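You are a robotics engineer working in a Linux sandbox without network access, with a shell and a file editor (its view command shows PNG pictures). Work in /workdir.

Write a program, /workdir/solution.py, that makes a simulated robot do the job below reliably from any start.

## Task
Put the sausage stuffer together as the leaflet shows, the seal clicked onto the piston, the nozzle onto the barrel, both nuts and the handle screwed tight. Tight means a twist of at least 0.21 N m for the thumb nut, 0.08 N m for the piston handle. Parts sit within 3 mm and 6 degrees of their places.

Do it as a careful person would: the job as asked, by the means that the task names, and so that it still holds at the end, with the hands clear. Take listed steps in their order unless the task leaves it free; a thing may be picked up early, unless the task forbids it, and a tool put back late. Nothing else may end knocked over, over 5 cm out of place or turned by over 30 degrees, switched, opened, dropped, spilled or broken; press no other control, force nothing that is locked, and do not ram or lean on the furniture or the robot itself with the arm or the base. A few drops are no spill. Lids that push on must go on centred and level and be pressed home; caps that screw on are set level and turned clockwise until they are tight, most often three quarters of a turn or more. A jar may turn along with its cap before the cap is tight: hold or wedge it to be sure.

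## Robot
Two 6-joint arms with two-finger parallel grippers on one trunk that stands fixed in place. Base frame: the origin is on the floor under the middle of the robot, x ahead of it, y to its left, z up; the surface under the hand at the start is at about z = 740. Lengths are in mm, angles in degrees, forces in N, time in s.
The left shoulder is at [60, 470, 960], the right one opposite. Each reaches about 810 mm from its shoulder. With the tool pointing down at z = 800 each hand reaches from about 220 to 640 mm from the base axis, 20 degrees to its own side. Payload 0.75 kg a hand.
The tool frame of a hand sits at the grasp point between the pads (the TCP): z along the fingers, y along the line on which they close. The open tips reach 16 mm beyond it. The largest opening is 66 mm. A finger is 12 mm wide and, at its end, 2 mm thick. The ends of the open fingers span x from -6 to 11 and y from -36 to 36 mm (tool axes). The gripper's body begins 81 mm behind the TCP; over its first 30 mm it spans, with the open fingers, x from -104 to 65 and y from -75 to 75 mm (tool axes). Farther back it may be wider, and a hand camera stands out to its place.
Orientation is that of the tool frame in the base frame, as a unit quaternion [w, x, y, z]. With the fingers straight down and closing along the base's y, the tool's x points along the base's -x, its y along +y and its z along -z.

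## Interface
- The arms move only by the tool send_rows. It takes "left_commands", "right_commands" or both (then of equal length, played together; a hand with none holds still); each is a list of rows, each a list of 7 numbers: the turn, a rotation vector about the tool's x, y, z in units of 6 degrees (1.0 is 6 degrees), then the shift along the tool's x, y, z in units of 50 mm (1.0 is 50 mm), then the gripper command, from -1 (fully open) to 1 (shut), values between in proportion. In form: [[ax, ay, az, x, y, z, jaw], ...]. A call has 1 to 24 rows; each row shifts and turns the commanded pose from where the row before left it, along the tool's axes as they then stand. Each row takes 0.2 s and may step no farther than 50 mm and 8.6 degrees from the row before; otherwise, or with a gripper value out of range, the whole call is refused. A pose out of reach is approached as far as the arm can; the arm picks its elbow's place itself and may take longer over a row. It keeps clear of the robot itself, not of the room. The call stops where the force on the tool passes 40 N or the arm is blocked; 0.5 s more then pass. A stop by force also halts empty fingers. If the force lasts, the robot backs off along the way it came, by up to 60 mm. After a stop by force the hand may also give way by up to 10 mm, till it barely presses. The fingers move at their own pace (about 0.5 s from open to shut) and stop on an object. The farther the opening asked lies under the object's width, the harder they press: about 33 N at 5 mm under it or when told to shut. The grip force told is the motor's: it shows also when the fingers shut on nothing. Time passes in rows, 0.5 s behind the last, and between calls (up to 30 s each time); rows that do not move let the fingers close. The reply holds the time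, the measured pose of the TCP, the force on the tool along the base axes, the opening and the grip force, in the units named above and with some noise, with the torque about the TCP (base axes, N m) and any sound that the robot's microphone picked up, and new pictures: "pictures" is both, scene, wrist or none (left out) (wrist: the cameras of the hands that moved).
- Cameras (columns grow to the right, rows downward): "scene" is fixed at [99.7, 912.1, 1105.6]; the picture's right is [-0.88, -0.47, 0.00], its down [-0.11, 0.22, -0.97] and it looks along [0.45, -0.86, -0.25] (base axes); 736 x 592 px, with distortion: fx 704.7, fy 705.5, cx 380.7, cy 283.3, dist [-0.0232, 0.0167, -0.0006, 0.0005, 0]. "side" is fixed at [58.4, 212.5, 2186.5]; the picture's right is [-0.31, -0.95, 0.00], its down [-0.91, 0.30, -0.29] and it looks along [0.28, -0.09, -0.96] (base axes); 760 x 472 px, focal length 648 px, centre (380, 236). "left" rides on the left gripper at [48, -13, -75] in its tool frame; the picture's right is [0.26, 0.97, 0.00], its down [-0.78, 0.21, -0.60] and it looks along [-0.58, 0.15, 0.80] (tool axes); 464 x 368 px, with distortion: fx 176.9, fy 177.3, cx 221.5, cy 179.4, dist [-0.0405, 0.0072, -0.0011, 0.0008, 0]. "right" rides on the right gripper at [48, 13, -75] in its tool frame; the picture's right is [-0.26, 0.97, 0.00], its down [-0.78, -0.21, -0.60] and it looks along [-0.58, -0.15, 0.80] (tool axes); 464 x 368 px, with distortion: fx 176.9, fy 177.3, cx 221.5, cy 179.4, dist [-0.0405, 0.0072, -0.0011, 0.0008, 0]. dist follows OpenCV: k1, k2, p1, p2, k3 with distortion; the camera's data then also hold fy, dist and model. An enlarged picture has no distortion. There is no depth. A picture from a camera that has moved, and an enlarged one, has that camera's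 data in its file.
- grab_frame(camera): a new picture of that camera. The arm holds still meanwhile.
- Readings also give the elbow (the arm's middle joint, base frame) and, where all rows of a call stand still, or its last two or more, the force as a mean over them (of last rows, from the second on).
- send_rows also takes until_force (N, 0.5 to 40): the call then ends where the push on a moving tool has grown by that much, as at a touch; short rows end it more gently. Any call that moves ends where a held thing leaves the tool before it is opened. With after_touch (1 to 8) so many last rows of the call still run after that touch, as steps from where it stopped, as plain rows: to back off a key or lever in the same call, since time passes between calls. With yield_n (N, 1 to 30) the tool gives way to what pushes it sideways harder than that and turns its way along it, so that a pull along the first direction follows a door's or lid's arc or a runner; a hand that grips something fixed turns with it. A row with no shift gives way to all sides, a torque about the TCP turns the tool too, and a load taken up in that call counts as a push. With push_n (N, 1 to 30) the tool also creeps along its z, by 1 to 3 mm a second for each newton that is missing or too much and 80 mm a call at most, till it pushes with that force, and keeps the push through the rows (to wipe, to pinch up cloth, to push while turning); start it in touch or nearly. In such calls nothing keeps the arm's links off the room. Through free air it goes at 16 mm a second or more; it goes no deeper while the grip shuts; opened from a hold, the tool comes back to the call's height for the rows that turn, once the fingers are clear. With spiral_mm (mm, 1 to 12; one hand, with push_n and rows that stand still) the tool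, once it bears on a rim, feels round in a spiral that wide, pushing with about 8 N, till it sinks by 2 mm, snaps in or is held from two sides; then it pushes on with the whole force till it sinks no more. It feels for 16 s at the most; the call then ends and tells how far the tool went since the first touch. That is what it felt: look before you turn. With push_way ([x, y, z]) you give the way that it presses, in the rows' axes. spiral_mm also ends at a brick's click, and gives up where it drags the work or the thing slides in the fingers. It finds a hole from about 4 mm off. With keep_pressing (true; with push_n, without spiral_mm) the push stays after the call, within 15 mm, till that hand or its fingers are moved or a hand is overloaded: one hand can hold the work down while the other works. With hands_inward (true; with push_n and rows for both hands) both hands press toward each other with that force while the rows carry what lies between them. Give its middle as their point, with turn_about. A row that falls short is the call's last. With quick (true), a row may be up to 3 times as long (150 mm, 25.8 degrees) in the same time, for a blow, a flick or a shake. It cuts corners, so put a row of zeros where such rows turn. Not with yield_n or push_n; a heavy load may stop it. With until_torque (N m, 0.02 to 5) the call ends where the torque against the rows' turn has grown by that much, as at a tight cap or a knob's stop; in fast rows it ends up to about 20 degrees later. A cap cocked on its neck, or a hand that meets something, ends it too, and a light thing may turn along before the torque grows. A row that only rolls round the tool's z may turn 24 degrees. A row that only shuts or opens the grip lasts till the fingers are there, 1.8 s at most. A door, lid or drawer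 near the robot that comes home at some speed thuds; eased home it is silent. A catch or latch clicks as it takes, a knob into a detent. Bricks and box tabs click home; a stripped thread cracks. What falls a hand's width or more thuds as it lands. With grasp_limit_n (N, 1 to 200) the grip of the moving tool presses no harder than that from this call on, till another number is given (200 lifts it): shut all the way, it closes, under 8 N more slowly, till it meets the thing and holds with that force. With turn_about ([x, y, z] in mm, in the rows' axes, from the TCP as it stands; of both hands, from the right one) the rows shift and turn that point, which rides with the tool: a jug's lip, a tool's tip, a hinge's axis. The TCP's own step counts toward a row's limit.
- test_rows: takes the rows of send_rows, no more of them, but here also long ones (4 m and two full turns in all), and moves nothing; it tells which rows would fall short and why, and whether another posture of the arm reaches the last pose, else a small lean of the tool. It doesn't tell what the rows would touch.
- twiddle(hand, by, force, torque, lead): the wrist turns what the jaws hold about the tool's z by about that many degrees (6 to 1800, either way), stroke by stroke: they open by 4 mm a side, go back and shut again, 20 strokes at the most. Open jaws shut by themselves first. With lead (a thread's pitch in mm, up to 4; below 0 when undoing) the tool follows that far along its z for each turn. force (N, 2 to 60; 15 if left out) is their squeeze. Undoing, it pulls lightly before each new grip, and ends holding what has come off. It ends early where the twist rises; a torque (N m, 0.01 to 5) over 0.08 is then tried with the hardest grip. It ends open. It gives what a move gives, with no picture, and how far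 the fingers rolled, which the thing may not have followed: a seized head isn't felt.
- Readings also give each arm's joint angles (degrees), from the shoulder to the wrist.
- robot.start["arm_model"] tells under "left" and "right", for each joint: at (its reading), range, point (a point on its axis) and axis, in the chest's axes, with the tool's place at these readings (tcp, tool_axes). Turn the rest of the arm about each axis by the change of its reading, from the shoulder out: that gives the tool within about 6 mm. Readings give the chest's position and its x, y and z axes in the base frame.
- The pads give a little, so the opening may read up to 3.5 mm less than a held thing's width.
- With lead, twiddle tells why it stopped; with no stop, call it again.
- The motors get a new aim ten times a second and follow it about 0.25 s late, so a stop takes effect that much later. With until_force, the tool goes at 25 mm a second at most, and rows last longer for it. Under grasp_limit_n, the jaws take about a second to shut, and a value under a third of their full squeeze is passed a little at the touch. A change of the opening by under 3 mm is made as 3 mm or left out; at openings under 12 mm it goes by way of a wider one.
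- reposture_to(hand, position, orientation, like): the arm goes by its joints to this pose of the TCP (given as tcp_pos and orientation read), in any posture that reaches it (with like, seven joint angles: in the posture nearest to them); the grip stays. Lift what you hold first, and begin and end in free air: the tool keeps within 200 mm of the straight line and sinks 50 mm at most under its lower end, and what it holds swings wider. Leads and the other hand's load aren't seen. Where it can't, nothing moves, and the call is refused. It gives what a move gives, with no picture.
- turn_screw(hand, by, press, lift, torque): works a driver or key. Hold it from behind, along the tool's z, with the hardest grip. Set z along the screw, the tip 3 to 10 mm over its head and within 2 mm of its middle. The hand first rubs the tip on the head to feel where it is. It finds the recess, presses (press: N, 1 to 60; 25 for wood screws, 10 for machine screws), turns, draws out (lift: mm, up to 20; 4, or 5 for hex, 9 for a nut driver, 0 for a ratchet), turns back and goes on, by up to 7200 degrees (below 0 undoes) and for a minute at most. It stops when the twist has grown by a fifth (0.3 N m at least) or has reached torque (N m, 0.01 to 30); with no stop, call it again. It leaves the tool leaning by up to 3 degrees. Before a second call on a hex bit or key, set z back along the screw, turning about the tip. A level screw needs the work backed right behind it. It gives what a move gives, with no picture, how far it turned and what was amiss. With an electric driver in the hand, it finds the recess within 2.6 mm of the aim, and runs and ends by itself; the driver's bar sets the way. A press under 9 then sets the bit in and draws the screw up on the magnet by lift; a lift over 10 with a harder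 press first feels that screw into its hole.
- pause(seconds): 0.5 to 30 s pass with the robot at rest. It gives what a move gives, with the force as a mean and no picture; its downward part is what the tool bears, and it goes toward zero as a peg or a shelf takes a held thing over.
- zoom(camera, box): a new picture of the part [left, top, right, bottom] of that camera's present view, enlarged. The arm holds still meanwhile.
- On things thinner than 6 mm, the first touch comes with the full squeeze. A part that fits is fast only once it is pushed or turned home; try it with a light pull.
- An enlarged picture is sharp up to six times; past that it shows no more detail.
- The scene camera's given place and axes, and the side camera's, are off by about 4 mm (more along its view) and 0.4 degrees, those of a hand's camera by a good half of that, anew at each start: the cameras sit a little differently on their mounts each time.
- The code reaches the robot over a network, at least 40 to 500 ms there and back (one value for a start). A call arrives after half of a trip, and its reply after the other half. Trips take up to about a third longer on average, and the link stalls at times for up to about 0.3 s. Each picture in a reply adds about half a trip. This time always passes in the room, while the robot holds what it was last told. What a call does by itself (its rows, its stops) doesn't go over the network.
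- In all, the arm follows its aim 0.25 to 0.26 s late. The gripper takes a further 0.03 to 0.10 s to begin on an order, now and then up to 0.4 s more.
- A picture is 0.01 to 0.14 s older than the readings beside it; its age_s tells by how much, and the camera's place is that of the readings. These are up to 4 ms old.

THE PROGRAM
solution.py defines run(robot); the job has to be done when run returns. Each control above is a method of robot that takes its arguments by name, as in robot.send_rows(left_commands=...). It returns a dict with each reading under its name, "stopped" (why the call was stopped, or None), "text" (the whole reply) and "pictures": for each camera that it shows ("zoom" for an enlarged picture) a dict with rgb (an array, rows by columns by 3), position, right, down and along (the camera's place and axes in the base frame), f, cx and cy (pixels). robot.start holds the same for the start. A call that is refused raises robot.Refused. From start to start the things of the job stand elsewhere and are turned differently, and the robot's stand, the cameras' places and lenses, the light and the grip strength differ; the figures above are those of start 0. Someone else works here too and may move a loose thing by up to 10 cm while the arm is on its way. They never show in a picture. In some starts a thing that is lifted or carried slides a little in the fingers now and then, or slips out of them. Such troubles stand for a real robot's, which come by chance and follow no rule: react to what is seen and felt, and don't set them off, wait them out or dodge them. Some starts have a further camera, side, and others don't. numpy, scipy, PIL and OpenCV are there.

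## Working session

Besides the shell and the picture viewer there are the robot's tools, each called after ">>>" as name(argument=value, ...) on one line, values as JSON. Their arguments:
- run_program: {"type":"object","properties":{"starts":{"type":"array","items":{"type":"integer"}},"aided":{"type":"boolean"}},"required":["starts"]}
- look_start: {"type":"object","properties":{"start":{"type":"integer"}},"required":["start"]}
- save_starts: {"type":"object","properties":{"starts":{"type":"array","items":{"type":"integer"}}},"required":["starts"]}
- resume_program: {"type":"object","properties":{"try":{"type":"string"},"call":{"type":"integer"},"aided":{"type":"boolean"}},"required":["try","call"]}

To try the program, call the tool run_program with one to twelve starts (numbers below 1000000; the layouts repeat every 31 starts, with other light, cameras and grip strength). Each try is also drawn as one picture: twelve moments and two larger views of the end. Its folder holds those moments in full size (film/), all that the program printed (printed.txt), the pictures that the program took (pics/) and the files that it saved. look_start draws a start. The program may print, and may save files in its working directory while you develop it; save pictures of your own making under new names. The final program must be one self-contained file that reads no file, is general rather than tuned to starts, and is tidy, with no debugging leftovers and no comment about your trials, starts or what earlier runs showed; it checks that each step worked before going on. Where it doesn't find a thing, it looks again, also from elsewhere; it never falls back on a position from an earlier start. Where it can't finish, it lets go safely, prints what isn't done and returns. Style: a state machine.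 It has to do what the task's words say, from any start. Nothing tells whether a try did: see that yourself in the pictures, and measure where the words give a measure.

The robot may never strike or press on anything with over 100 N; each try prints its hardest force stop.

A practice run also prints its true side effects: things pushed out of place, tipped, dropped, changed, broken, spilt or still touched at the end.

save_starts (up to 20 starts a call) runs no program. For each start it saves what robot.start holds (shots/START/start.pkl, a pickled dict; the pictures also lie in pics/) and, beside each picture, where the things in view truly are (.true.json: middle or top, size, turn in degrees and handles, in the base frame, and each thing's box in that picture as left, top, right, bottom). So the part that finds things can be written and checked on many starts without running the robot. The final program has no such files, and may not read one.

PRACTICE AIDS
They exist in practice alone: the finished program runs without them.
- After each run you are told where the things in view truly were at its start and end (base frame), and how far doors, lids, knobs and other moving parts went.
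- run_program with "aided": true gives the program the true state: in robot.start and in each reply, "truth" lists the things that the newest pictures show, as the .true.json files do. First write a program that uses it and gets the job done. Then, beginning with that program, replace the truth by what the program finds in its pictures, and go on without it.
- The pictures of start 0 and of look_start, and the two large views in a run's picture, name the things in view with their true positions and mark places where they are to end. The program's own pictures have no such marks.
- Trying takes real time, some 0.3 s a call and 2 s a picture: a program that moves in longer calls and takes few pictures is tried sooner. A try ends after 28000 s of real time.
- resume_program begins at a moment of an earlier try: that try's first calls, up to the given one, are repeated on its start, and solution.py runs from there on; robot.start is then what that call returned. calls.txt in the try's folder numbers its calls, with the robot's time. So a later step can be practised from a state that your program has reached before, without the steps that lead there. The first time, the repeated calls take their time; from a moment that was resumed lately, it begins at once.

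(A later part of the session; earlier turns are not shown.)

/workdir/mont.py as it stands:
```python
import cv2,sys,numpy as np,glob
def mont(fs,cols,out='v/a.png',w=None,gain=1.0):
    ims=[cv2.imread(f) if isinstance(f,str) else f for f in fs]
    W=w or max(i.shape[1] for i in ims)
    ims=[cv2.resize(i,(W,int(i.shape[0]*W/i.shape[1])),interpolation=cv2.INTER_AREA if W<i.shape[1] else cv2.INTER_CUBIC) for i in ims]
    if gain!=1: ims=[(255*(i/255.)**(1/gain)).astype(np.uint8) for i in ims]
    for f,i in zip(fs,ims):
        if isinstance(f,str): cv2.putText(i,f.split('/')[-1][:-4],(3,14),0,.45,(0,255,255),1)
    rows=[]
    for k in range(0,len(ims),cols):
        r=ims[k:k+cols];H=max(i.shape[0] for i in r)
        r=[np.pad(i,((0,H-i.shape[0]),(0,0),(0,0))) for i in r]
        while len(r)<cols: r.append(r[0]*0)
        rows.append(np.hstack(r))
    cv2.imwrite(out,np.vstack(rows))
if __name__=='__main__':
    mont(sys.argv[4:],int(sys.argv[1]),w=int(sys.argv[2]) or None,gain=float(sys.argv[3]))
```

>>> run_program(starts=[3028,3029,3030,3031,3032,3033,3034,3035,3036,3037,3038,3039])

```text
start 3028: the program ran to its end; ended at 1318 s after 861 calls; force stops 1, the hardest at 40 N; side effects: sp bridge is still touched; picture: runs/073_start3028/film.png
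truly, at the start (base frame, mm): stuffer base middle [399.0, -129.0, 826.0], turned 160.0 degrees; stuffer barrel middle [421.0, 277.0, 799.0], turned -93.0 degrees; stuffer piston middle [422.0, -494.0, 836.0], turned 24.0 degrees; guide bridge middle [329.0, -450.0, 751.0], turned -93.0 degrees; sausage nozzle middle [293.0, 148.0, 764.0], turned -93.0 degrees; piston seal middle [417.0, -370.0, 750.0], turned 57.0 degrees; thumb nut middle [285.0, 337.0, 754.0], turned 44.0 degrees; thumb nut middle [244.0, -489.0, 754.0], turned -177.0 degrees; piston handle middle [271.0, -385.0, 759.0], turned -90.0 degrees; parts tray middle [355.0, 220.0, 752.0], turned -93.0 degrees; parts tray middle [371.0, -430.0, 745.0], turned -90.0 degrees; fennel shaker middle [595.0, -427.0, 786.0], turned -90.0 degrees; oregano shaker middle [595.0, -351.0, 786.0], turned -90.0 degrees; parmesan shaker middle [595.0, -503.0, 786.0], turned -90.0 degrees; chili shaker middle [595.0, -579.0, 786.0], turned -90.0 degrees; parts tray middle [595.0, -465.0, 745.0], turned -90.0 degrees
truly, at the end (base frame, mm): stuffer base middle [311.0, -58.0, 826.0], turned 144.0 degrees; stuffer barrel middle [321.0, -45.0, 814.0], turned 144.0 degrees; stuffer piston middle [311.0, -58.0, 855.0], turned 88.0 degrees; guide bridge middle [313.0, -423.0, 1059.0], turned -172.0 degrees; sausage nozzle middle [373.0, 27.0, 781.0], turned 144.0 degrees; piston seal middle [311.0, -58.0, 777.0], turned 128.0 degrees; thumb nut middle [285.0, 338.0, 754.0], turned 43.0 degrees; thumb nut middle [244.0, -489.0, 754.0], turned -177.0 degrees; piston handle middle [270.0, -385.0, 759.0], turned -90.0 degrees; parts tray middle [370.0, -430.0, 745.0], turned -90.0 degrees; parts tray middle [354.0,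 221.0, 752.0], turned -93.0 degrees; fennel shaker middle [595.0, -427.0, 786.0], turned -90.0 degrees; oregano shaker middle [595.0, -351.0, 786.0], turned -90.0 degrees; parmesan shaker middle [595.0, -503.0, 786.0], turned -90.0 degrees; chili shaker middle [595.0, -579.0, 786.0], turned -90.0 degrees; parts tray middle [595.0, -465.0, 745.0], turned -90.0 degrees
SURVEY
BASE
BASE
BARREL
NOZZLE
SEAL
trouble: the piston is not where it was
RECOVER
SEAL
trouble: the right hand has met something
RECOVER
trouble: no clear way for the right arm
RECOVER
SEAL
trouble: the seal is not on the piston
RECOVER
SEAL
trouble: the seal can't be taken as planned
RECOVER
SEAL
PISTON
BRIDGE
trouble: the bridge stops short of its seat
RECOVER
BRIDGE
trouble: the bridge stops short of its seat
RECOVER
trouble: there is no place to put the bridge down
RECOVER
trouble: there is no place to put the bridge down
RECOVER
trouble: there is no place to put the bridge down
RECOVER
trouble: there is no place to put the bridge down
RECOVER
trouble: there is no place to put the bridge down
RECOVER
trouble: there is no place to put the bridge down
GIVE UP
trouble: there is no place to put the bridge down
not done: bridge, first nut, second nut, handle

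start 3029: the program ran to its end; ended at 1267 s after 751 calls; force stops 0; side effects: none; picture: runs/073_start3029/film.png
truly, at the start (base frame, mm): stuffer base middle [409.0, 127.0, 826.0], turned -29.0 degrees; stuffer barrel middle [409.0, 465.0, 799.0], turned -99.0 degrees; stuffer piston middle [416.0, -290.0, 836.0], turned 0.0 degrees; guide bridge middle [328.0, -254.0, 751.0], turned -89.0 degrees; sausage nozzle middle [268.0, 351.0, 764.0], turned -99.0 degrees; piston seal middle [226.0, -248.0, 750.0], turned -5.0 degrees; thumb nut middle [304.0, 408.0, 754.0], turned 73.0 degrees; thumb nut middle [264.0, -333.0, 754.0], turned -156.0 degrees; piston handle middle [435.0, -51.0, 755.0], turned 171.0 degrees; parts tray middle [343.0, -254.0, 745.0], turned -89.0 degrees; parts tray middle [337.0, 416.0, 752.0], turned -99.0 degrees; oregano shaker middle [595.0, -151.0, 786.0], turned -90.0 degrees; fennel shaker middle [595.0, -227.0, 786.0], turned -90.0 degrees; parmesan shaker middle [595.0, -303.0, 786.0], turned -90.0 degrees; parts tray middle [595.0, -265.0, 745.0], turned -90.0 degrees; checked napkin middle [661.0, 51.0, 764.0], its own corners [[566.0, 37.0, 741.0], [617.0, 134.0, 740.0], [700.0, 121.0, 741.0], [688.0, -80.0, 743.0]], 24% lying open
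truly, at the end (base frame, mm): stuffer base middle [287.0, 24.0, 826.0], turned 84.0 degrees; stuffer barrel middle [304.0, 22.0, 814.0], turned 82.0 degrees; stuffer piston middle [288.0, 24.0, 855.0], turned 126.0 degrees; guide bridge middle [288.0, 25.0, 897.0], turned -96.0 degrees; sausage nozzle middle [392.0, 10.0, 781.0], turned 82.0 degrees; piston seal middle [288.0, 24.0, 777.0], turned -152.0 degrees; thumb nut middle [296.0, 99.0, 914.0], turned 120.0 degrees; thumb nut middle [279.0, -50.0, 914.0], turned 58.0 degrees; piston handle middle [288.0, 24.0, 953.0], turned -84.0 degrees; parts tray middle [337.0, 417.0, 752.0], turned -99.0 degrees; parts tray middle [343.0, -254.0, 745.0], turned -89.0 degrees; chili shaker middle [595.0, -379.0, 786.0], turned -90.0 degrees; parmesan shaker middle [595.0, -303.0, 786.0], turned -90.0 degrees; fennel shaker middle [595.0, -227.0, 786.0], turned -90.0 degrees; parts tray middle [595.0, -265.0, 745.0], turned -90.0 degrees
SURVEY
BASE
BASE
BASE
BASE
BASE
BASE
BARREL
NOZZLE
SEAL
PISTON
BRIDGE
NUT
NUT
HANDLE
CHECK
the stuffer is together

start 3030: the program ran to its end; ended at 1077 s after 762 calls; force stops 0; side effects: none; picture: runs/073_start3030/film.png
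truly, at the start (base frame, mm): stuffer base middle [438.0, 18.0, 826.0], turned 137.0 degrees; stuffer barrel middle [516.0, 376.0, 799.0], turned -102.0 degrees; stuffer piston middle [524.0, -344.0, 836.0], turned -87.0 degrees; guide bridge middle [433.0, -324.0, 751.0], turned -102.0 degrees; sausage nozzle middle [369.0, 270.0, 764.0], turned -102.0 degrees; piston seal middle [519.0, -224.0, 750.0], turned -87.0 degrees; thumb nut middle [306.0, 397.0, 754.0], turned 144.0 degrees; thumb nut middle [313.0, -330.0, 754.0], turned -2.0 degrees; piston handle middle [302.0, -182.0, 759.0], turned 127.0 degrees; parts tray middle [437.0, -288.0, 745.0], turned -87.0 degrees; parts tray middle [441.0, 331.0, 752.0], turned -102.0 degrees
truly, at the end (base frame, mm): stuffer base middle [387.0, -47.0, 826.0], turned 145.0 degrees; stuffer barrel middle [396.0, -33.0, 814.0], turned 144.0 degrees; stuffer piston middle [387.0, -47.0, 855.0], turned 43.0 degrees; guide bridge middle [386.0, -47.0, 897.0], turned -35.0 degrees; sausage nozzle middle [448.0, 38.0, 781.0], turned 144.0 degrees; piston seal middle [387.0, -47.0, 777.0], turned -5.0 degrees; thumb nut middle [325.0, -4.0, 914.0], turned -123.0 degrees; thumb nut middle [448.0, -90.0, 914.0], turned 159.0 degrees; piston handle middle [387.0, -47.0, 953.0], turned -106.0 degrees; parts tray middle [440.0, 331.0, 752.0], turned -102.0 degrees; parts tray middle [437.0, -288.0, 745.0], turned -87.0 degrees
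SURVEY
BASE
BASE
BASE
BARREL
NOZZLE
SEAL
PISTON
planning again: no clear way for the right arm
trouble: the right arm was stopped on its way: stopped in row 14 (right hand): the arm was blocked (hand on the other arm); the commanded pose is now the measured one
RECOVER
PISTON
BRIDGE
NUT
NUT
HANDLE
CHECK
the stuffer is together

start 3031: the program ran to its end; ended at 1419 s after 820 calls; force stops 0; side effects: none; picture: runs/073_start3031/film.png
truly, at the start (base frame, mm): stuffer base middle [362.0, 10.0, 826.0], turned -52.0 degrees; stuffer barrel middle [433.0, 417.0, 799.0], turned -92.0 degrees; stuffer piston middle [427.0, -395.0, 836.0], turned -88.0 degrees; guide bridge middle [325.0, -338.0, 751.0], turned -88.0 degrees; sausage nozzle middle [307.0, 287.0, 764.0], turned -92.0 degrees; piston seal middle [423.0, -275.0, 750.0], turned -88.0 degrees; thumb nut middle [315.0, 447.0, 754.0], turned 81.0 degrees; thumb nut middle [410.0, -148.0, 750.0], turned 138.0 degrees; piston handle middle [227.0, -392.0, 759.0], turned -105.0 degrees; oregano shaker middle [595.0, -251.0, 786.0], turned -90.0 degrees; parts tray middle [340.0, -338.0, 745.0], turned -88.0 degrees; fennel shaker middle [595.0, -327.0, 786.0], turned -90.0 degrees; checked napkin middle [661.0, -49.0, 764.0], its own corners [[566.0, -63.0, 741.0], [617.0, 34.0, 740.0], [700.0, 21.0, 741.0], [688.0, -180.0, 743.0]], 24% lying open; parts tray middle [368.0, 359.0, 752.0], turned -92.0 degrees; parts tray middle [595.0, -365.0, 745.0], turned -90.0 degrees; parmesan shaker middle [595.0, -403.0, 786.0], turned -90.0 degrees
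truly, at the end (base frame, mm): stuffer base middle [359.0, -22.0, 826.0], turned -53.0 degrees; stuffer barrel middle [345.0, -32.0, 814.0], turned -55.0 degrees; stuffer piston middle [358.0, -23.0, 855.0], turned 126.0 degrees; guide bridge middle [358.0, -23.0, 897.0], turned 127.0 degrees; sausage nozzle middle [273.0, -83.0, 781.0], turned -55.0 degrees; piston seal middle [358.0, -23.0, 777.0], turned -70.0 degrees; thumb nut middle [314.0, 38.0, 914.0], turned 121.0 degrees; thumb nut middle [403.0, -82.0, 914.0], turned 100.0 degrees; piston handle middle [358.0, -23.0, 953.0], turned -162.0 degrees; parts tray middle [368.0, 360.0, 752.0], turned -92.0 degrees; parts tray middle [339.0, -338.0, 745.0], turned -88.0 degrees; parmesan shaker middle [595.0, -403.0, 786.0], turned -90.0 degrees; chili shaker middle [595.0, -479.0, 786.0], turned -90.0 degrees; fennel shaker middle [595.0, -327.0, 786.0], turned -90.0 degrees; parts tray middle [595.0, -365.0, 745.0], turned -90.0 degrees; oregano shaker middle [595.0, -251.0, 786.0], turned -90.0 degrees
SURVEY
BASE
BASE
BASE
BASE
BASE
BARREL
NOZZLE
SEAL
PISTON
BRIDGE
NUT
NUT
HANDLE
CHECK
the stuffer is together

start 3032: the program ran to its end; ended at 1198 s after 678 calls; force stops 0; side effects: none; picture: runs/073_start3032/film.png
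truly, at the start (base frame, mm): stuffer base middle [364.0, -71.0, 826.0], turned -173.0 degrees; stuffer barrel middle [417.0, 270.0, 799.0], turned -87.0 degrees; stuffer piston middle [428.0, -506.0, 836.0], turned -116.0 degrees; guide bridge middle [330.0, -412.0, 751.0], turned -90.0 degrees; sausage nozzle middle [302.0, 130.0, 764.0], turned -87.0 degrees; piston seal middle [409.0, -374.0, 750.0], turned 62.0 degrees; thumb nut middle [310.0, 325.0, 754.0], turned 68.0 degrees; thumb nut middle [301.0, -261.0, 751.0], turned 48.0 degrees; piston handle middle [283.0, -478.0, 759.0], turned -86.0 degrees; parts tray middle [356.0, 208.0, 752.0], turned -87.0 degrees; parts tray middle [345.0, -412.0, 745.0], turned -90.0 degrees; oregano shaker middle [595.0, -351.0, 786.0], turned -90.0 degrees; fennel shaker middle [595.0, -427.0, 786.0], turned -90.0 degrees; leaflet middle [715.0, 190.0, 873.0], turned -101.0 degrees; checked napkin middle [661.0, -149.0, 764.0], its own corners [[566.0, -163.0, 741.0], [617.0, -66.0, 740.0], [700.0, -79.0, 741.0], [688.0, -280.0, 743.0]], 24% lying open; parmesan shaker middle [595.0, -503.0, 786.0], turned -90.0 degrees
truly, at the end (base frame, mm): stuffer base middle [332.0, -44.0, 826.0], turned 168.0 degrees; stuffer barrel middle [335.0, -28.0, 814.0], turned 166.0 degrees; stuffer piston middle [332.0, -44.0, 855.0], turned -143.0 degrees; guide bridge middle [332.0, -44.0, 897.0], turned 168.0 degrees; sausage nozzle middle [356.0, 58.0, 781.0], turned 166.0 degrees; piston seal middle [332.0, -44.0, 777.0], turned 27.0 degrees; thumb nut middle [258.0, -28.0, 914.0], turned -138.0 degrees; thumb nut middle [405.0, -60.0, 914.0], turned 158.0 degrees; piston handle middle [332.0, -44.0, 953.0], turned 68.0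 degrees; parts tray middle [345.0, -412.0, 745.0], turned -90.0 degrees; parts tray middle [356.0, 208.0, 752.0], turned -87.0 degrees; fennel shaker middle [595.0, -427.0, 786.0], turned -90.0 degrees; oregano shaker middle [595.0, -351.0, 786.0], turned -90.0 degrees; parmesan shaker middle [595.0, -503.0, 786.0], turned -90.0 degrees; chili shaker middle [595.0, -579.0, 786.0], turned -90.0 degrees; parts tray middle [595.0, -465.0, 745.0], turned -90.0 degrees
SURVEY
BASE
BASE
BARREL
NOZZLE
SEAL
PISTON
BRIDGE
NUT
NUT
HANDLE
CHECK
the stuffer is together

start 3033: the program ran to its end; ended at 1439 s after 763 calls; force stops 0; side effects: none; picture: runs/073_start3033/film.png
truly, at the start (base frame, mm): stuffer base middle [460.0, -103.0, 826.0], turned -53.0 degrees; stuffer barrel middle [452.0, 299.0, 799.0], turned -86.0 degrees; stuffer piston middle [459.0, -469.0, 836.0], turned 6.0 degrees; guide bridge middle [371.0, -440.0, 751.0], turned -94.0 degrees; sausage nozzle middle [340.0, 156.0, 764.0], turned -86.0 degrees; piston seal middle [466.0, -364.0, 750.0], turned 130.0 degrees; thumb nut middle [366.0, 216.0, 754.0], turned -17.0 degrees; thumb nut middle [301.0, -229.0, 750.0], turned 52.0 degrees; piston handle middle [315.0, -423.0, 759.0], turned 92.0 degrees; parts tray middle [386.0, -441.0, 745.0], turned -94.0 degrees; parts tray middle [393.0, 235.0, 752.0], turned -86.0 degrees; oregano shaker middle [645.0, -351.0, 786.0], turned -90.0 degrees; fennel shaker middle [645.0, -427.0, 786.0], turned -90.0 degrees; parmesan shaker middle [645.0, -503.0, 786.0], turned -90.0 degrees; parts tray middle [645.0, -465.0, 745.0], turned -90.0 degrees; chili shaker middle [645.0, -579.0, 786.0], turned -90.0 degrees
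truly, at the end (base frame, mm): stuffer base middle [390.0, -63.0, 826.0], turned -59.0 degrees; stuffer barrel middle [376.0, -72.0, 814.0], turned -60.0 degrees; stuffer piston middle [390.0, -64.0, 855.0], turned -147.0 degrees; guide bridge middle [391.0, -64.0, 897.0], turned -59.0 degrees; sausage nozzle middle [299.0, -116.0, 781.0], turned -60.0 degrees; piston seal middle [390.0, -64.0, 777.0], turned 136.0 degrees; thumb nut middle [351.0, 1.0, 914.0], turned 136.0 degrees; thumb nut middle [429.0, -127.0, 914.0], turned 97.0 degrees; piston handle middle [390.0, -64.0, 953.0], turned -117.0 degrees; parts tray middle [386.0, -441.0, 745.0], turned -94.0 degrees; parts tray middle [393.0, 235.0, 752.0], turned -86.0 degrees; fennel shaker middle [645.0, -427.0, 786.0], turned -90.0 degrees; oregano shaker middle [645.0, -351.0, 786.0], turned -90.0 degrees
SURVEY
BASE
BASE
BASE
BARREL
NOZZLE
SEAL
PISTON
BRIDGE
NUT
NUT
HANDLE
CHECK
the stuffer is together

start 3034: the program ran to its end; ended at 1237 s after 915 calls; force stops 0; side effects: none; picture: runs/073_start3034/film.png
truly, at the start (base frame, mm): stuffer base middle [396.0, -147.0, 826.0], turned -33.0 degrees; stuffer barrel middle [412.0, 224.0, 799.0], turned -92.0 degrees; stuffer piston middle [429.0, -534.0, 836.0], turned 170.0 degrees; guide bridge middle [317.0, -448.0, 751.0], turned -85.0 degrees; sausage nozzle middle [287.0, 93.0, 764.0], turned -92.0 degrees; piston seal middle [395.0, -356.0, 750.0], turned 165.0 degrees; thumb nut middle [266.0, 224.0, 754.0], turned -177.0 degrees; thumb nut middle [271.0, -566.0, 754.0], turned -69.0 degrees; piston handle middle [262.0, -417.0, 759.0], turned -86.0 degrees; parts tray middle [332.0, -447.0, 745.0], turned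 -85.0 degrees; oregano shaker middle [595.0, -401.0, 786.0], turned -90.0 degrees; fennel shaker middle [595.0, -477.0, 786.0], turned -90.0 degrees; parts tray middle [347.0, 166.0, 752.0], turned -92.0 degrees; parmesan shaker middle [595.0, -553.0, 786.0], turned -90.0 degrees; parts tray middle [595.0, -515.0, 745.0], turned -90.0 degrees; chili shaker middle [595.0, -629.0, 786.0], turned -90.0 degrees
truly, at the end (base frame, mm): stuffer base middle [315.0, -89.0, 826.0], turned -26.0 degrees; stuffer barrel middle [308.0, -104.0, 814.0], turned -26.0 degrees; stuffer piston middle [379.0, -439.0, 836.0], turned -98.0 degrees; guide bridge middle [317.0, -448.0, 751.0], turned -85.0 degrees; sausage nozzle middle [270.0, -183.0, 781.0], turned -26.0 degrees; piston seal middle [379.0, -439.0, 758.0], turned 57.0 degrees; thumb nut middle [266.0, 224.0, 754.0], turned -177.0 degrees; thumb nut middle [272.0, -566.0, 754.0], turned -69.0 degrees; piston handle middle [262.0, -417.0, 759.0], turned -86.0 degrees; parts tray middle [332.0, -447.0, 745.0], turned -85.0 degrees; oregano shaker middle [595.0, -401.0, 786.0], turned -90.0 degrees; fennel shaker middle [595.0, -477.0, 786.0], turned -90.0 degrees; parts tray middle [347.0, 165.0, 752.0], turned -92.0 degrees; parmesan shaker middle [595.0, -553.0, 786.0], turned -90.0 degrees; parts tray middle [595.0, -515.0, 745.0], turned -90.0 degrees
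SURVEY
BASE
BASE
BASE
BARREL
NOZZLE
SEAL
PISTON
trouble: the piston can't be seen in the hand
RECOVER
trouble: not found: handle
RECOVER
trouble: not found: handle
RECOVER
trouble: not found: handle
RECOVER
trouble: not found: handle
RECOVER
trouble: not found: handle
RECOVER
trouble: not found: handle
RECOVER
trouble: not found: handle
GIVE UP
not done: piston, bridge, first nut, second nut, handle

start 3035: the program ran to its end; ended at 1144 s after 740 calls; force stops 0; side effects: none; picture: runs/073_start3035/film.png
truly, at the start (base frame, mm): stuffer base middle [430.0, 83.0, 826.0], turned 156.0 degrees; stuffer barrel middle [511.0, 509.0, 799.0], turned -94.0 degrees; stuffer piston middle [537.0, -298.0, 836.0], turned -97.0 degrees; guide bridge middle [451.0, -229.0, 751.0], turned -86.0 degrees; sausage nozzle middle [381.0, 382.0, 764.0], turned -94.0 degrees; piston seal middle [530.0, -151.0, 750.0], turned -67.0 degrees; thumb nut middle [301.0, 416.0, 754.0], turned -10.0 degrees; thumb nut middle [327.0, -245.0, 754.0], turned 95.0 degrees; piston handle middle [351.0, -133.0, 759.0], turned -164.0 degrees; parts tray middle [466.0, -228.0, 745.0], turned -86.0 degrees; parts tray middle [444.0, 453.0, 752.0], turned -94.0 degrees; oregano shaker middle [695.0, -151.0, 786.0], turned -90.0 degrees; fennel shaker middle [695.0, -227.0, 786.0], turned -90.0 degrees
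truly, at the end (base frame, mm): stuffer base middle [354.0, 51.0, 826.0], turned 109.0 degrees; stuffer barrel middle [371.0, 57.0, 814.0], turned 108.0 degrees; stuffer piston middle [354.0, 52.0, 855.0], turned 120.0 degrees; guide bridge middle [355.0, 51.0, 897.0], turned -71.0 degrees; sausage nozzle middle [455.0, 83.0, 781.0], turned 108.0 degrees; piston seal middle [354.0, 52.0, 777.0], turned -172.0 degrees; thumb nut middle [330.0, 122.0, 914.0], turned 65.0 degrees; thumb nut middle [378.0, -20.0, 914.0], turned -134.0 degrees; piston handle middle [354.0, 52.0, 953.0], turned -30.0 degrees; parts tray middle [444.0, 453.0, 752.0], turned -94.0 degrees; parts tray middle [466.0, -228.0, 745.0], turned -86.0 degrees
SURVEY
BASE
BASE
BARREL
NOZZLE
SEAL
PISTON
BRIDGE
NUT
NUT
HANDLE
CHECK
the stuffer is together

start 3036: the program ran to its end; ended at 1168 s after 726 calls; force stops 0; side effects: none; picture: runs/073_start3036/film.png
truly, at the start (base frame, mm): stuffer base middle [510.0, -179.0, 826.0], turned 101.0 degrees; stuffer barrel middle [558.0, 172.0, 799.0], turned -90.0 degrees; stuffer piston middle [587.0, -505.0, 836.0], turned 8.0 degrees; guide bridge middle [484.0, -496.0, 751.0], turned -82.0 degrees; sausage nozzle middle [437.0, 37.0, 764.0], turned -90.0 degrees; piston seal middle [550.0, -415.0, 750.0], turned 103.0 degrees; thumb nut middle [384.0, 264.0, 751.0], turned -89.0 degrees; thumb nut middle [377.0, -484.0, 754.0], turned 83.0 degrees; piston handle middle [324.0, -344.0, 755.0], turned -78.0 degrees; parts tray middle [495.0, 112.0, 752.0], turned -90.0 degrees; parts tray middle [498.0, -493.0, 745.0], turned -82.0 degrees; oregano shaker middle [745.0, -451.0, 786.0], turned -90.0 degrees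; fennel shaker middle [745.0, -527.0, 786.0], turned -90.0 degrees; parmesan shaker middle [745.0, -603.0, 786.0], turned -90.0 degrees; parts tray middle [745.0, -565.0, 745.0], turned -90.0 degrees
truly, at the end (base frame, mm): stuffer base middle [434.0, -185.0, 826.0], turned 145.0 degrees; stuffer barrel middle [443.0, -171.0, 814.0], turned 144.0 degrees; stuffer piston middle [433.0, -185.0, 855.0], turned -37.0 degrees; guide bridge middle [434.0, -184.0, 897.0], turned -35.0 degrees; sausage nozzle middle [495.0, -99.0, 781.0], turned 144.0 degrees; piston seal middle [433.0, -185.0, 777.0], turned -157.0 degrees; thumb nut middle [496.0, -227.0, 914.0], turned 76.0 degrees; thumb nut middle [372.0, -142.0, 914.0], turned -139.0 degrees; piston handle middle [433.0, -185.0, 953.0], turned -127.0 degrees; parts tray middle [498.0, -493.0, 745.0], turned -82.0 degrees
SURVEY
BASE
BASE
BARREL
NOZZLE
SEAL
PISTON
BRIDGE
NUT
NUT
HANDLE
CHECK
the stuffer is together

start 3037: the program ran to its end; ended at 1264 s after 808 calls; force stops 0; side effects: none; picture: runs/073_start3037/film.png
truly, at the start (base frame, mm): stuffer base middle [441.0, 105.0, 826.0], turned 2.0 degrees; stuffer barrel middle [463.0, 575.0, 799.0], turned -82.0 degrees; stuffer piston middle [450.0, -257.0, 836.0], turned -22.0 degrees; guide bridge middle [323.0, -195.0, 751.0], turned -101.0 degrees; sausage nozzle middle [361.0, 425.0, 764.0], turned -82.0 degrees; piston seal middle [485.0, -150.0, 750.0], turned -96.0 degrees; thumb nut middle [540.0, 500.0, 754.0], turned 144.0 degrees; thumb nut middle [406.0, -77.0, 754.0], turned 169.0 degrees; piston handle middle [246.0, -243.0, 759.0], turned -113.0 degrees; parts tray middle [395.0, -201.0, 745.0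], turned -96.0 degrees; oregano shaker middle [645.0, -101.0, 786.0], turned -90.0 degrees; parts tray middle [408.0, 507.0, 752.0], turned -82.0 degrees; fennel shaker middle [645.0, -177.0, 786.0], turned -90.0 degrees; parmesan shaker middle [645.0, -253.0, 786.0], turned -90.0 degrees; parts tray middle [645.0, -215.0, 745.0], turned -90.0 degrees; chili shaker middle [645.0, -329.0, 786.0], turned -90.0 degrees
truly, at the end (base frame, mm): stuffer base middle [304.0, 62.0, 826.0], turned 71.0 degrees; stuffer barrel middle [320.0, 56.0, 814.0], turned 70.0 degrees; stuffer piston middle [303.0, 62.0, 855.0], turned -177.0 degrees; guide bridge middle [304.0, 61.0, 897.0], turned -110.0 degrees; sausage nozzle middle [403.0, 26.0, 781.0], turned 70.0 degrees; piston seal middle [303.0, 62.0, 777.0], turned -100.0 degrees; thumb nut middle [279.0, -8.0, 914.0], turned 107.0 degrees; thumb nut middle [329.0, 133.0, 914.0], turned -51.0 degrees; piston handle middle [303.0, 62.0, 953.0], turned -108.0 degrees; parts tray middle [408.0, 508.0, 752.0], turned -82.0 degrees; parts tray middle [395.0, -201.0, 745.0], turned -96.0 degrees; chili shaker middle [645.0, -329.0, 786.0], turned -90.0 degrees
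SURVEY
BASE
BASE
BASE
BASE
BARREL
NOZZLE
SEAL
PISTON
BRIDGE
NUT
NUT
HANDLE
CHECK
the stuffer is together

start 3038: the program ran to its end; ended at 1324 s after 759 calls; force stops 0; side effects: none; picture: runs/073_start3038/film.png
truly, at the start (base frame, mm): stuffer base middle [444.0, -3.0, 826.0], turned 101.0 degrees; stuffer barrel middle [538.0, 399.0, 799.0], turned -94.0 degrees; stuffer piston middle [511.0, -387.0, 836.0], turned -87.0 degrees; guide bridge middle [409.0, -332.0, 751.0], turned -87.0 degrees; sausage nozzle middle [408.0, 272.0, 764.0], turned -94.0 degrees; piston seal middle [493.0, -255.0, 750.0], turned -122.0 degrees; thumb nut middle [444.0, 362.0, 754.0], turned -37.0 degrees; thumb nut middle [316.0, -336.0, 754.0], turned 141.0 degrees; piston handle middle [302.0, -152.0, 755.0], turned 72.0 degrees; parts tray middle [471.0, 343.0, 752.0], turned -94.0 degrees; parts tray middle [424.0, -331.0, 745.0], turned -87.0 degrees
truly, at the end (base frame, mm): stuffer base middle [375.0, -32.0, 826.0], turned 127.0 degrees; stuffer barrel middle [388.0, -22.0, 814.0], turned 126.0 degrees; stuffer piston middle [375.0, -32.0, 855.0], turned 15.0 degrees; guide bridge middle [375.0, -32.0, 897.0], turned 127.0 degrees; sausage nozzle middle [460.0, 30.0, 781.0], turned 126.0 degrees; piston seal middle [375.0, -32.0, 777.0], turned -61.0 degrees; thumb nut middle [329.0, 28.0, 914.0], turned 63.0 degrees; thumb nut middle [420.0, -92.0, 914.0], turned -136.0 degrees; piston handle middle [375.0, -32.0, 953.0], turned -115.0 degrees; parts tray middle [424.0, -331.0, 745.0], turned -87.0 degrees; parts tray middle [471.0, 343.0, 752.0], turned -94.0 degrees
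SURVEY
BASE
BASE
BASE
BARREL
NOZZLE
SEAL
trouble: the seal slipped out of the right hand
RECOVER
SEAL
PISTON
BRIDGE
NUT
NUT
HANDLE
CHECK
the stuffer is together

start 3039: the program ran to its end; ended at 1153 s after 793 calls; force stops 0; side effects: none; picture: runs/073_start3039/film.png
truly, at the start (base frame, mm): stuffer base middle [452.0, 14.0, 826.0], turned 113.0 degrees; stuffer barrel middle [491.0, 368.0, 799.0], turned -92.0 degrees; stuffer piston middle [538.0, -381.0, 836.0], turned -78.0 degrees; guide bridge middle [454.0, -372.0, 751.0], turned 94.0 degrees; sausage nozzle middle [365.0, 237.0, 764.0], turned -92.0 degrees; piston seal middle [513.0, -263.0, 750.0], turned -78.0 degrees; thumb nut middle [295.0, 340.0, 754.0], turned 41.0 degrees; thumb nut middle [372.0, -300.0, 754.0], turned -78.0 degrees; piston handle middle [346.0, -382.0, 759.0], turned -14.0 degrees; parts tray middle [442.0, -340.0, 745.0], turned -78.0 degrees; parts tray middle [426.0, 310.0, 752.0], turned -92.0 degrees
truly, at the end (base frame, mm): stuffer base middle [367.0, -31.0, 826.0], turned 112.0 degrees; stuffer barrel middle [383.0, -25.0, 814.0], turned 112.0 degrees; stuffer piston middle [367.0, -32.0, 855.0], turned 76.0 degrees; guide bridge middle [368.0, -31.0, 897.0], turned 112.0 degrees; sausage nozzle middle [465.0, 8.0, 781.0], turned 112.0 degrees; piston seal middle [367.0, -32.0, 777.0], turned 88.0 degrees; thumb nut middle [339.0, 38.0, 914.0], turned 127.0 degrees; thumb nut middle [396.0, -100.0, 914.0], turned 48.0 degrees; piston handle middle [367.0, -32.0, 953.0], turned -53.0 degrees; parts tray middle [442.0, -340.0, 745.0], turned -78.0 degrees; parts tray middle [425.0, 310.0, 752.0], turned -92.0 degrees
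SURVEY
BASE
BASE
BASE
BARREL
NOZZLE
SEAL
PISTON
BRIDGE
NUT
trouble: the first nut is not where it was
RECOVER
NUT
NUT
HANDLE
CHECK
the stuffer is together
```

View /workdir/runs/073_start3028/film.png

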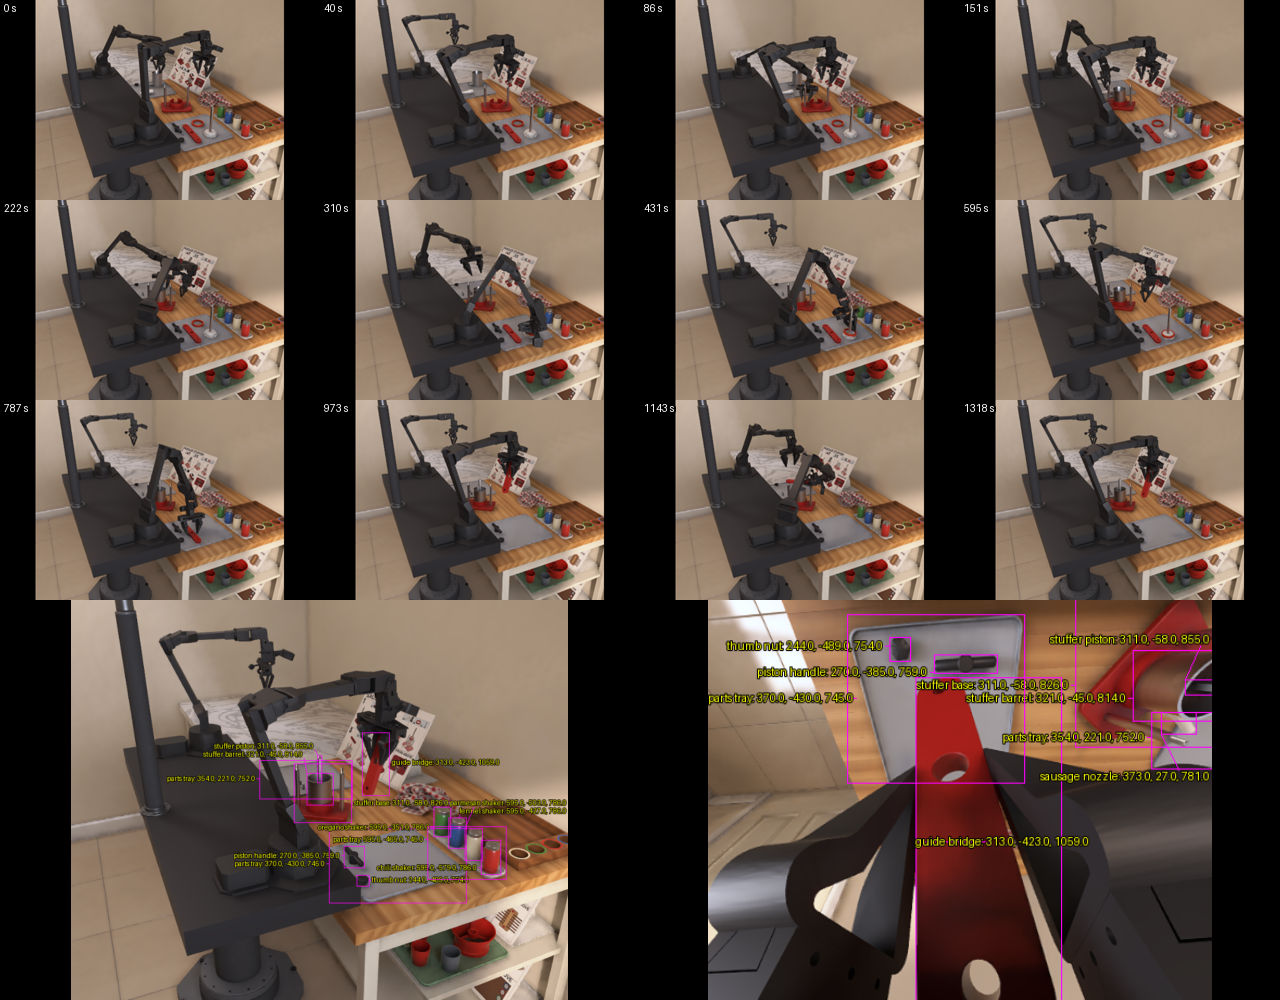

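```bash
cd /workdir; cat zp.py; cat runs/073_start3028/printed.txt | head -50; head -5 runs/073_start3028/calls.txt; grep -vE "(zoom|send_rows)$" runs/073_start3028/calls.txt | cut -c1-250 | head -40
```

```text
import sys,glob,os,subprocess
d,a,b=sys.argv[1],int(sys.argv[2]),int(sys.argv[3])
calls=[l.split() for l in open(d+'/calls.txt')]
z=[int(c[0]) for c in calls if c[3] in('zoom','grab_frame')]
p=sorted(f for f in glob.glob(d+'/pics/*.png') if not os.path.basename(f).startswith('000'))
p.sort(key=lambda f:int(os.path.basename(f).split('_')[0]))
sel=[(c,f) for c,f in zip(z,p) if a<=c<=b]
print(len(z),len(p),[(c,os.path.basename(f)[:4]) for c,f in sel])
subprocess.run(['python3','mont.py',sys.argv[4] if len(sys.argv)>4 else '4',sys.argv[5] if len(sys.argv)>5 else '380','0.75']+[f for c,f in sel])
SURVEY
BASE
BASE
BARREL
NOZZLE
SEAL
trouble: the piston is not where it was
RECOVER
SEAL
trouble: the right hand has met something
RECOVER
trouble: no clear way for the right arm
RECOVER
SEAL
trouble: the seal is not on the piston
RECOVER
SEAL
trouble: the seal can't be taken as planned
RECOVER
SEAL
PISTON
BRIDGE
trouble: the bridge stops short of its seat
RECOVER
BRIDGE
trouble: the bridge stops short of its seat
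RECOVER
trouble: there is no place to put the bridge down
RECOVER
trouble: there is no place to put the bridge down
RECOVER
trouble: there is no place to put the bridge down
RECOVER
trouble: there is no place to put the bridge down
RECOVER
trouble: there is no place to put the bridge down
RECOVER
trouble: there is no place to put the bridge down
GIVE UP
trouble: there is no place to put the bridge down
not done: bridge, first nut, second nut, handle
1 2.4 s send_rows
2 3.4 s send_rows
3 6.0 s send_rows
4 10.9 s send_rows
5 11.0 s zoom
```

```bash
cd /workdir; awk '$2>780 {printf "%s:%s:%s ", $1,$2,substr($4,1,1)}' runs/073_start3028/calls.txt | fold -w 200; cat mont.py
```

```text
516:781.9:s 517:782.0:z 518:784.1:s 519:784.1:z 520:785.6:s 521:785.6:z 522:787.5:s 523:788.4:s 524:789.4:s 525:790.3:s 526:791.3:s 527:792.0:s 528:793.8:s 529:793.9:z 530:799.5:s 531:800.4:s 532:800.
5:z 533:800.6:z 534:803.3:s 535:803.4:z 536:804.5:s 537:808.8:s 538:808.8:z 539:809.0:z 540:812.0:s 541:812.1:z 542:812.3:z 543:815.0:s 544:815.1:z 545:816.1:s 546:816.3:z 547:816.6:z 548:822.3:s 549:
823.9:s 550:823.9:z 551:825.0:s 552:825.9:s 553:826.9:s 554:827.0:z 555:827.3:z 556:827.6:z 557:828.6:s 558:828.8:z 559:829.8:s 560:830.8:s 561:831.7:s 562:832.6:s 563:833.6:s 564:834.5:s 565:835.5:s 
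566:836.9:s 567:838.6:s 568:840.0:s 569:840.0:z 570:842.3:s 571:842.4:z 572:842.7:z 573:845.1:s 574:845.1:z 575:847.9:s 576:847.9:z 577:852.1:s 578:852.1:z 579:852.4:z 580:852.7:z 581:853.0:z 582:854.
4:s 583:854.6:z 584:854.9:z 585:855.1:z 586:859.1:s 587:859.1:z 588:862.3:s 589:862.4:z 590:862.6:z 591:862.8:z 592:864.5:s 593:865.5:s 594:866.5:s 595:867.8:s 596:867.9:z 597:868.9:s 598:869.1:z 599:
869.5:z 600:872.5:s 601:872.5:z 602:874.7:s 603:874.8:z 604:878.2:s 605:878.2:z 606:879.3:s 607:879.5:z 608:879.8:z 609:881.4:s 610:881.4:z 611:886.4:s 612:886.5:z 613:889.2:s 614:889.3:z 615:890.3:s 
616:891.3:s 617:892.2:s 618:893.6:s 619:895.3:s 620:896.7:s 621:896.7:z 622:897.8:s 623:897.9:z 624:898.2:z 625:898.5:z 626:899.5:s 627:899.7:z 628:900.0:z 629:901.1:s 630:902.4:s 631:904.2:s 632:920.
9:s 633:922.5:s 634:922.5:z 635:923.6:s 636:923.8:z 637:924.1:z 638:926.9:s 639:926.9:z 640:927.2:z 641:930.6:s 642:930.6:z 643:931.7:s 644:931.8:z 645:932.2:z 646:933.2:s 647:934.3:s 648:935.3:s 649:
936.3:s 650:937.2:s 651:938.6:s 652:940.3:s 653:949.6:s 654:949.7:z 655:952.5:s 656:952.5:z 657:955.7:s 658:955.7:z 659:959.2:s 660:960.4:s 661:961.5:s 662:966.5:s 663:967.3:s 664:972.7:s 665:973.8:s 
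666:978.5:s 667:978.5:z 668:984.2:s 669:985.7:s 670:985.8:z 671:986.0:z 672:986.2:z 673:991.4:s 674:991.4:z 675:991.6:z 676:993.7:s 677:993.8:z 678:994.9:s 679:995.1:z 680:1000.1:s 681:1000.2:z 682:10
03.6:s 683:1003.7:z 684:1009.4:s 685:1011.3:s 686:1011.4:z 687:1015.2:s 688:1015.3:z 689:1016.4:s 690:1016.6:z 691:1017.0:z 692:1020.8:s 693:1020.9:z 694:1024.3:s 695:1024.4:z 696:1028.2:s 697:1028.2:
z 698:1032.1:s 699:1032.2:z 700:1032.4:z 701:1036.6:s 702:1036.7:z 703:1039.9:s 704:1040.0:z 705:1043.4:s 706:1043.5:z 707:1044.9:s 708:1045.9:s 709:1046.8:s 710:1047.0:z 711:1047.4:z 712:1049.6:s 713
:1049.7:z 714:1052.9:s 715:1053.0:z 716:1056.4:s 717:1056.5:z 718:1060.9:s 719:1061.0:z 720:1061.2:z 721:1062.2:s 722:1062.5:z 723:1063.6:s 724:1065.1:s 725:1065.2:z 726:1066.2:s 727:1066.5:z 728:1066
.8:z 729:1071.0:s 730:1071.0:z 731:1076.8:s 732:1079.7:s 733:1079.8:z 734:1083.0:s 735:1083.1:z 736:1084.1:s 737:1084.3:z 738:1084.7:z 739:1090.3:s 740:1091.5:s 741:1091.5:z 742:1097.2:s 743:1098.4:s 
744:1098.4:z 745:1102.8:s 746:1102.9:z 747:1104.0:s 748:1104.9:s 749:1105.9:s 750:1106.8:s 751:1107.8:s 752:1108.7:s 753:1110.0:s 754:1111.8:s 755:1113.2:s 756:1113.2:z 757:1114.3:s 758:1114.5:z 759:1
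114.8:z 760:1117.3:s 761:1117.3:z 762:1118.3:s 763:1118.5:z 764:1118.8:z 765:1119.1:z 766:1120.2:s 767:1121.2:s 768:1122.2:s 769:1123.1:s 770:1124.5:s 771:1126.2:s 772:1143.0:s 773:1144.5:s 774:1144.6
:z 775:1145.6:s 776:1145.8:z 777:1146.1:z 778:1150.4:s 779:1150.4:z 780:1153.7:s 781:1153.7:z 782:1159.4:s 783:1160.3:s 784:1160.3:z 785:1161.4:s 786:1161.6:z 787:1166.1:s 788:1166.2:z 789:1166.4:z 79
0:1167.5:s 791:1168.4:s 792:1169.4:s 793:1170.7:s 794:1172.5:s 795:1189.2:s 796:1190.8:s 797:1190.8:z 798:1191.9:s 799:1192.1:z 800:1192.4:z 801:1196.9:s 802:1196.9:z 803:1198.0:s 804:1198.2:z 805:119
8.5:z 806:1202.8:s 807:1202.8:z 808:1203.9:s 809:1204.8:s 810:1205.8:s 811:1207.1:s 812:1208.8:s 813:1217.7:s 814:1217.7:z 815:1220.2:s 816:1220.2:z 817:1222.4:s 818:1222.5:z 819:1226.5:s 820:1227.7:s
 821:1228.8:s 822:1230.8:s 823:1236.0:s 824:1241.2:s 825:1241.9:s 826:1246.6:s 827:1246.6:z 828:1248.0:s 829:1249.2:s 830:1253.8:s 831:1254.5:s 832:1259.4:s 833:1259.4:z 834:1260.9:s 835:1262.0:s 836:
1266.6:s 837:1267.3:s 838:1272.0:s 839:1272.0:z 840:1273.5:s 841:1274.6:s 842:1279.2:s 843:1280.0:s 844:1284.6:s 845:1284.6:z 846:1286.0:s 847:1287.1:s 848:1291.7:s 849:1292.5:s 850:1297.1:s 851:1297.
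2:z 852:1298.6:s 853:1299.7:s 854:1304.3:s 855:1305.1:s 856:1309.9:s 857:1310.0:z 858:1311.4:s 859:1312.5:s 860:1317.1:s 861:1317.9:s import cv2,sys,numpy as np,glob
def mont(fs,cols,out='v/a.png',w=None,gain=1.0):
    ims=[cv2.imread(f) if isinstance(f,str) else f for f in fs]
    W=w or max(i.shape[1] for i in ims)
    ims=[cv2.resize(i,(W,int(i.shape[0]*W/i.shape[1])),interpolation=cv2.INTER_AREA if W<i.shape[1] else cv2.INTER_CUBIC) for i in ims]
    if gain!=1: ims=[(255*(i/255.)**(1/gain)).astype(np.uint8) for i in ims]
    for f,i in zip(fs,ims):
        if isinstance(f,str): cv2.putText(i,f.split('/')[-1][:-4],(3,14),0,.45,(0,255,255),1)
    rows=[]
    for k in range(0,len(ims),cols):
        r=ims[k:k+cols];H=max(i.shape[0] for i in r)
        r=[np.pad(i,((0,H-i.shape[0]),(0,0),(0,0))) for i in r]
        while len(r)<cols: r.append(r[0]*0)
        rows.append(np.hstack(r))
    cv2.imwrite(out,np.vstack(rows))
if __name__=='__main__':
    mont(sys.argv[4:],int(sys.argv[1]),w=int(sys.argv[2]) or None,gain=float(sys.argv[3]))
```

```bash
cd /workdir; python3 zp.py runs/073_start3028 515 665 7 280
```

```text
336 336 [(517, '565_'), (519, '567_'), (521, '569_'), (529, '578_'), (532, '581_'), (533, '582_'), (535, '584_'), (538, '587_'), (539, '588_'), (541, '590_'), (542, '591_'), (544, '593_'), (546, '595_'), (547, '596_'), (550, '599_'), (554, '603_'), (555, '604_'), (556, '605_'), (558, '607_'), (569, '619_'), (571, '621_'), (572, '622_'), (574, '624_'), (576, '626_'), (578, '628_'), (579, '629_'), (580, '630_'), (581, '631_'), (583, '633_'), (584, '634_'), (585, '635_'), (587, '637_'), (589, '639_'), (590, '640_'), (591, '641_'), (596, '646_'), (598, '648_'), (599, '649_'), (601, '651_'), (603, '654_'), (605, '656_'), (607, '658_'), (608, '659_'), (610, '661_'),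 (612, '663_'), (614, '665_'), (621, '672_'), (623, '674_'), (624, '675_'), (625, '676_'), (627, '678_'), (628, '679_'), (634, '686_'), (636, '688_'), (637, '689_'), (639, '691_'), (640, '692_'), (642, '694_'), (644, '696_'), (645, '697_'), (654, '706_'), (656, '708_'), (658, '710_')]
```

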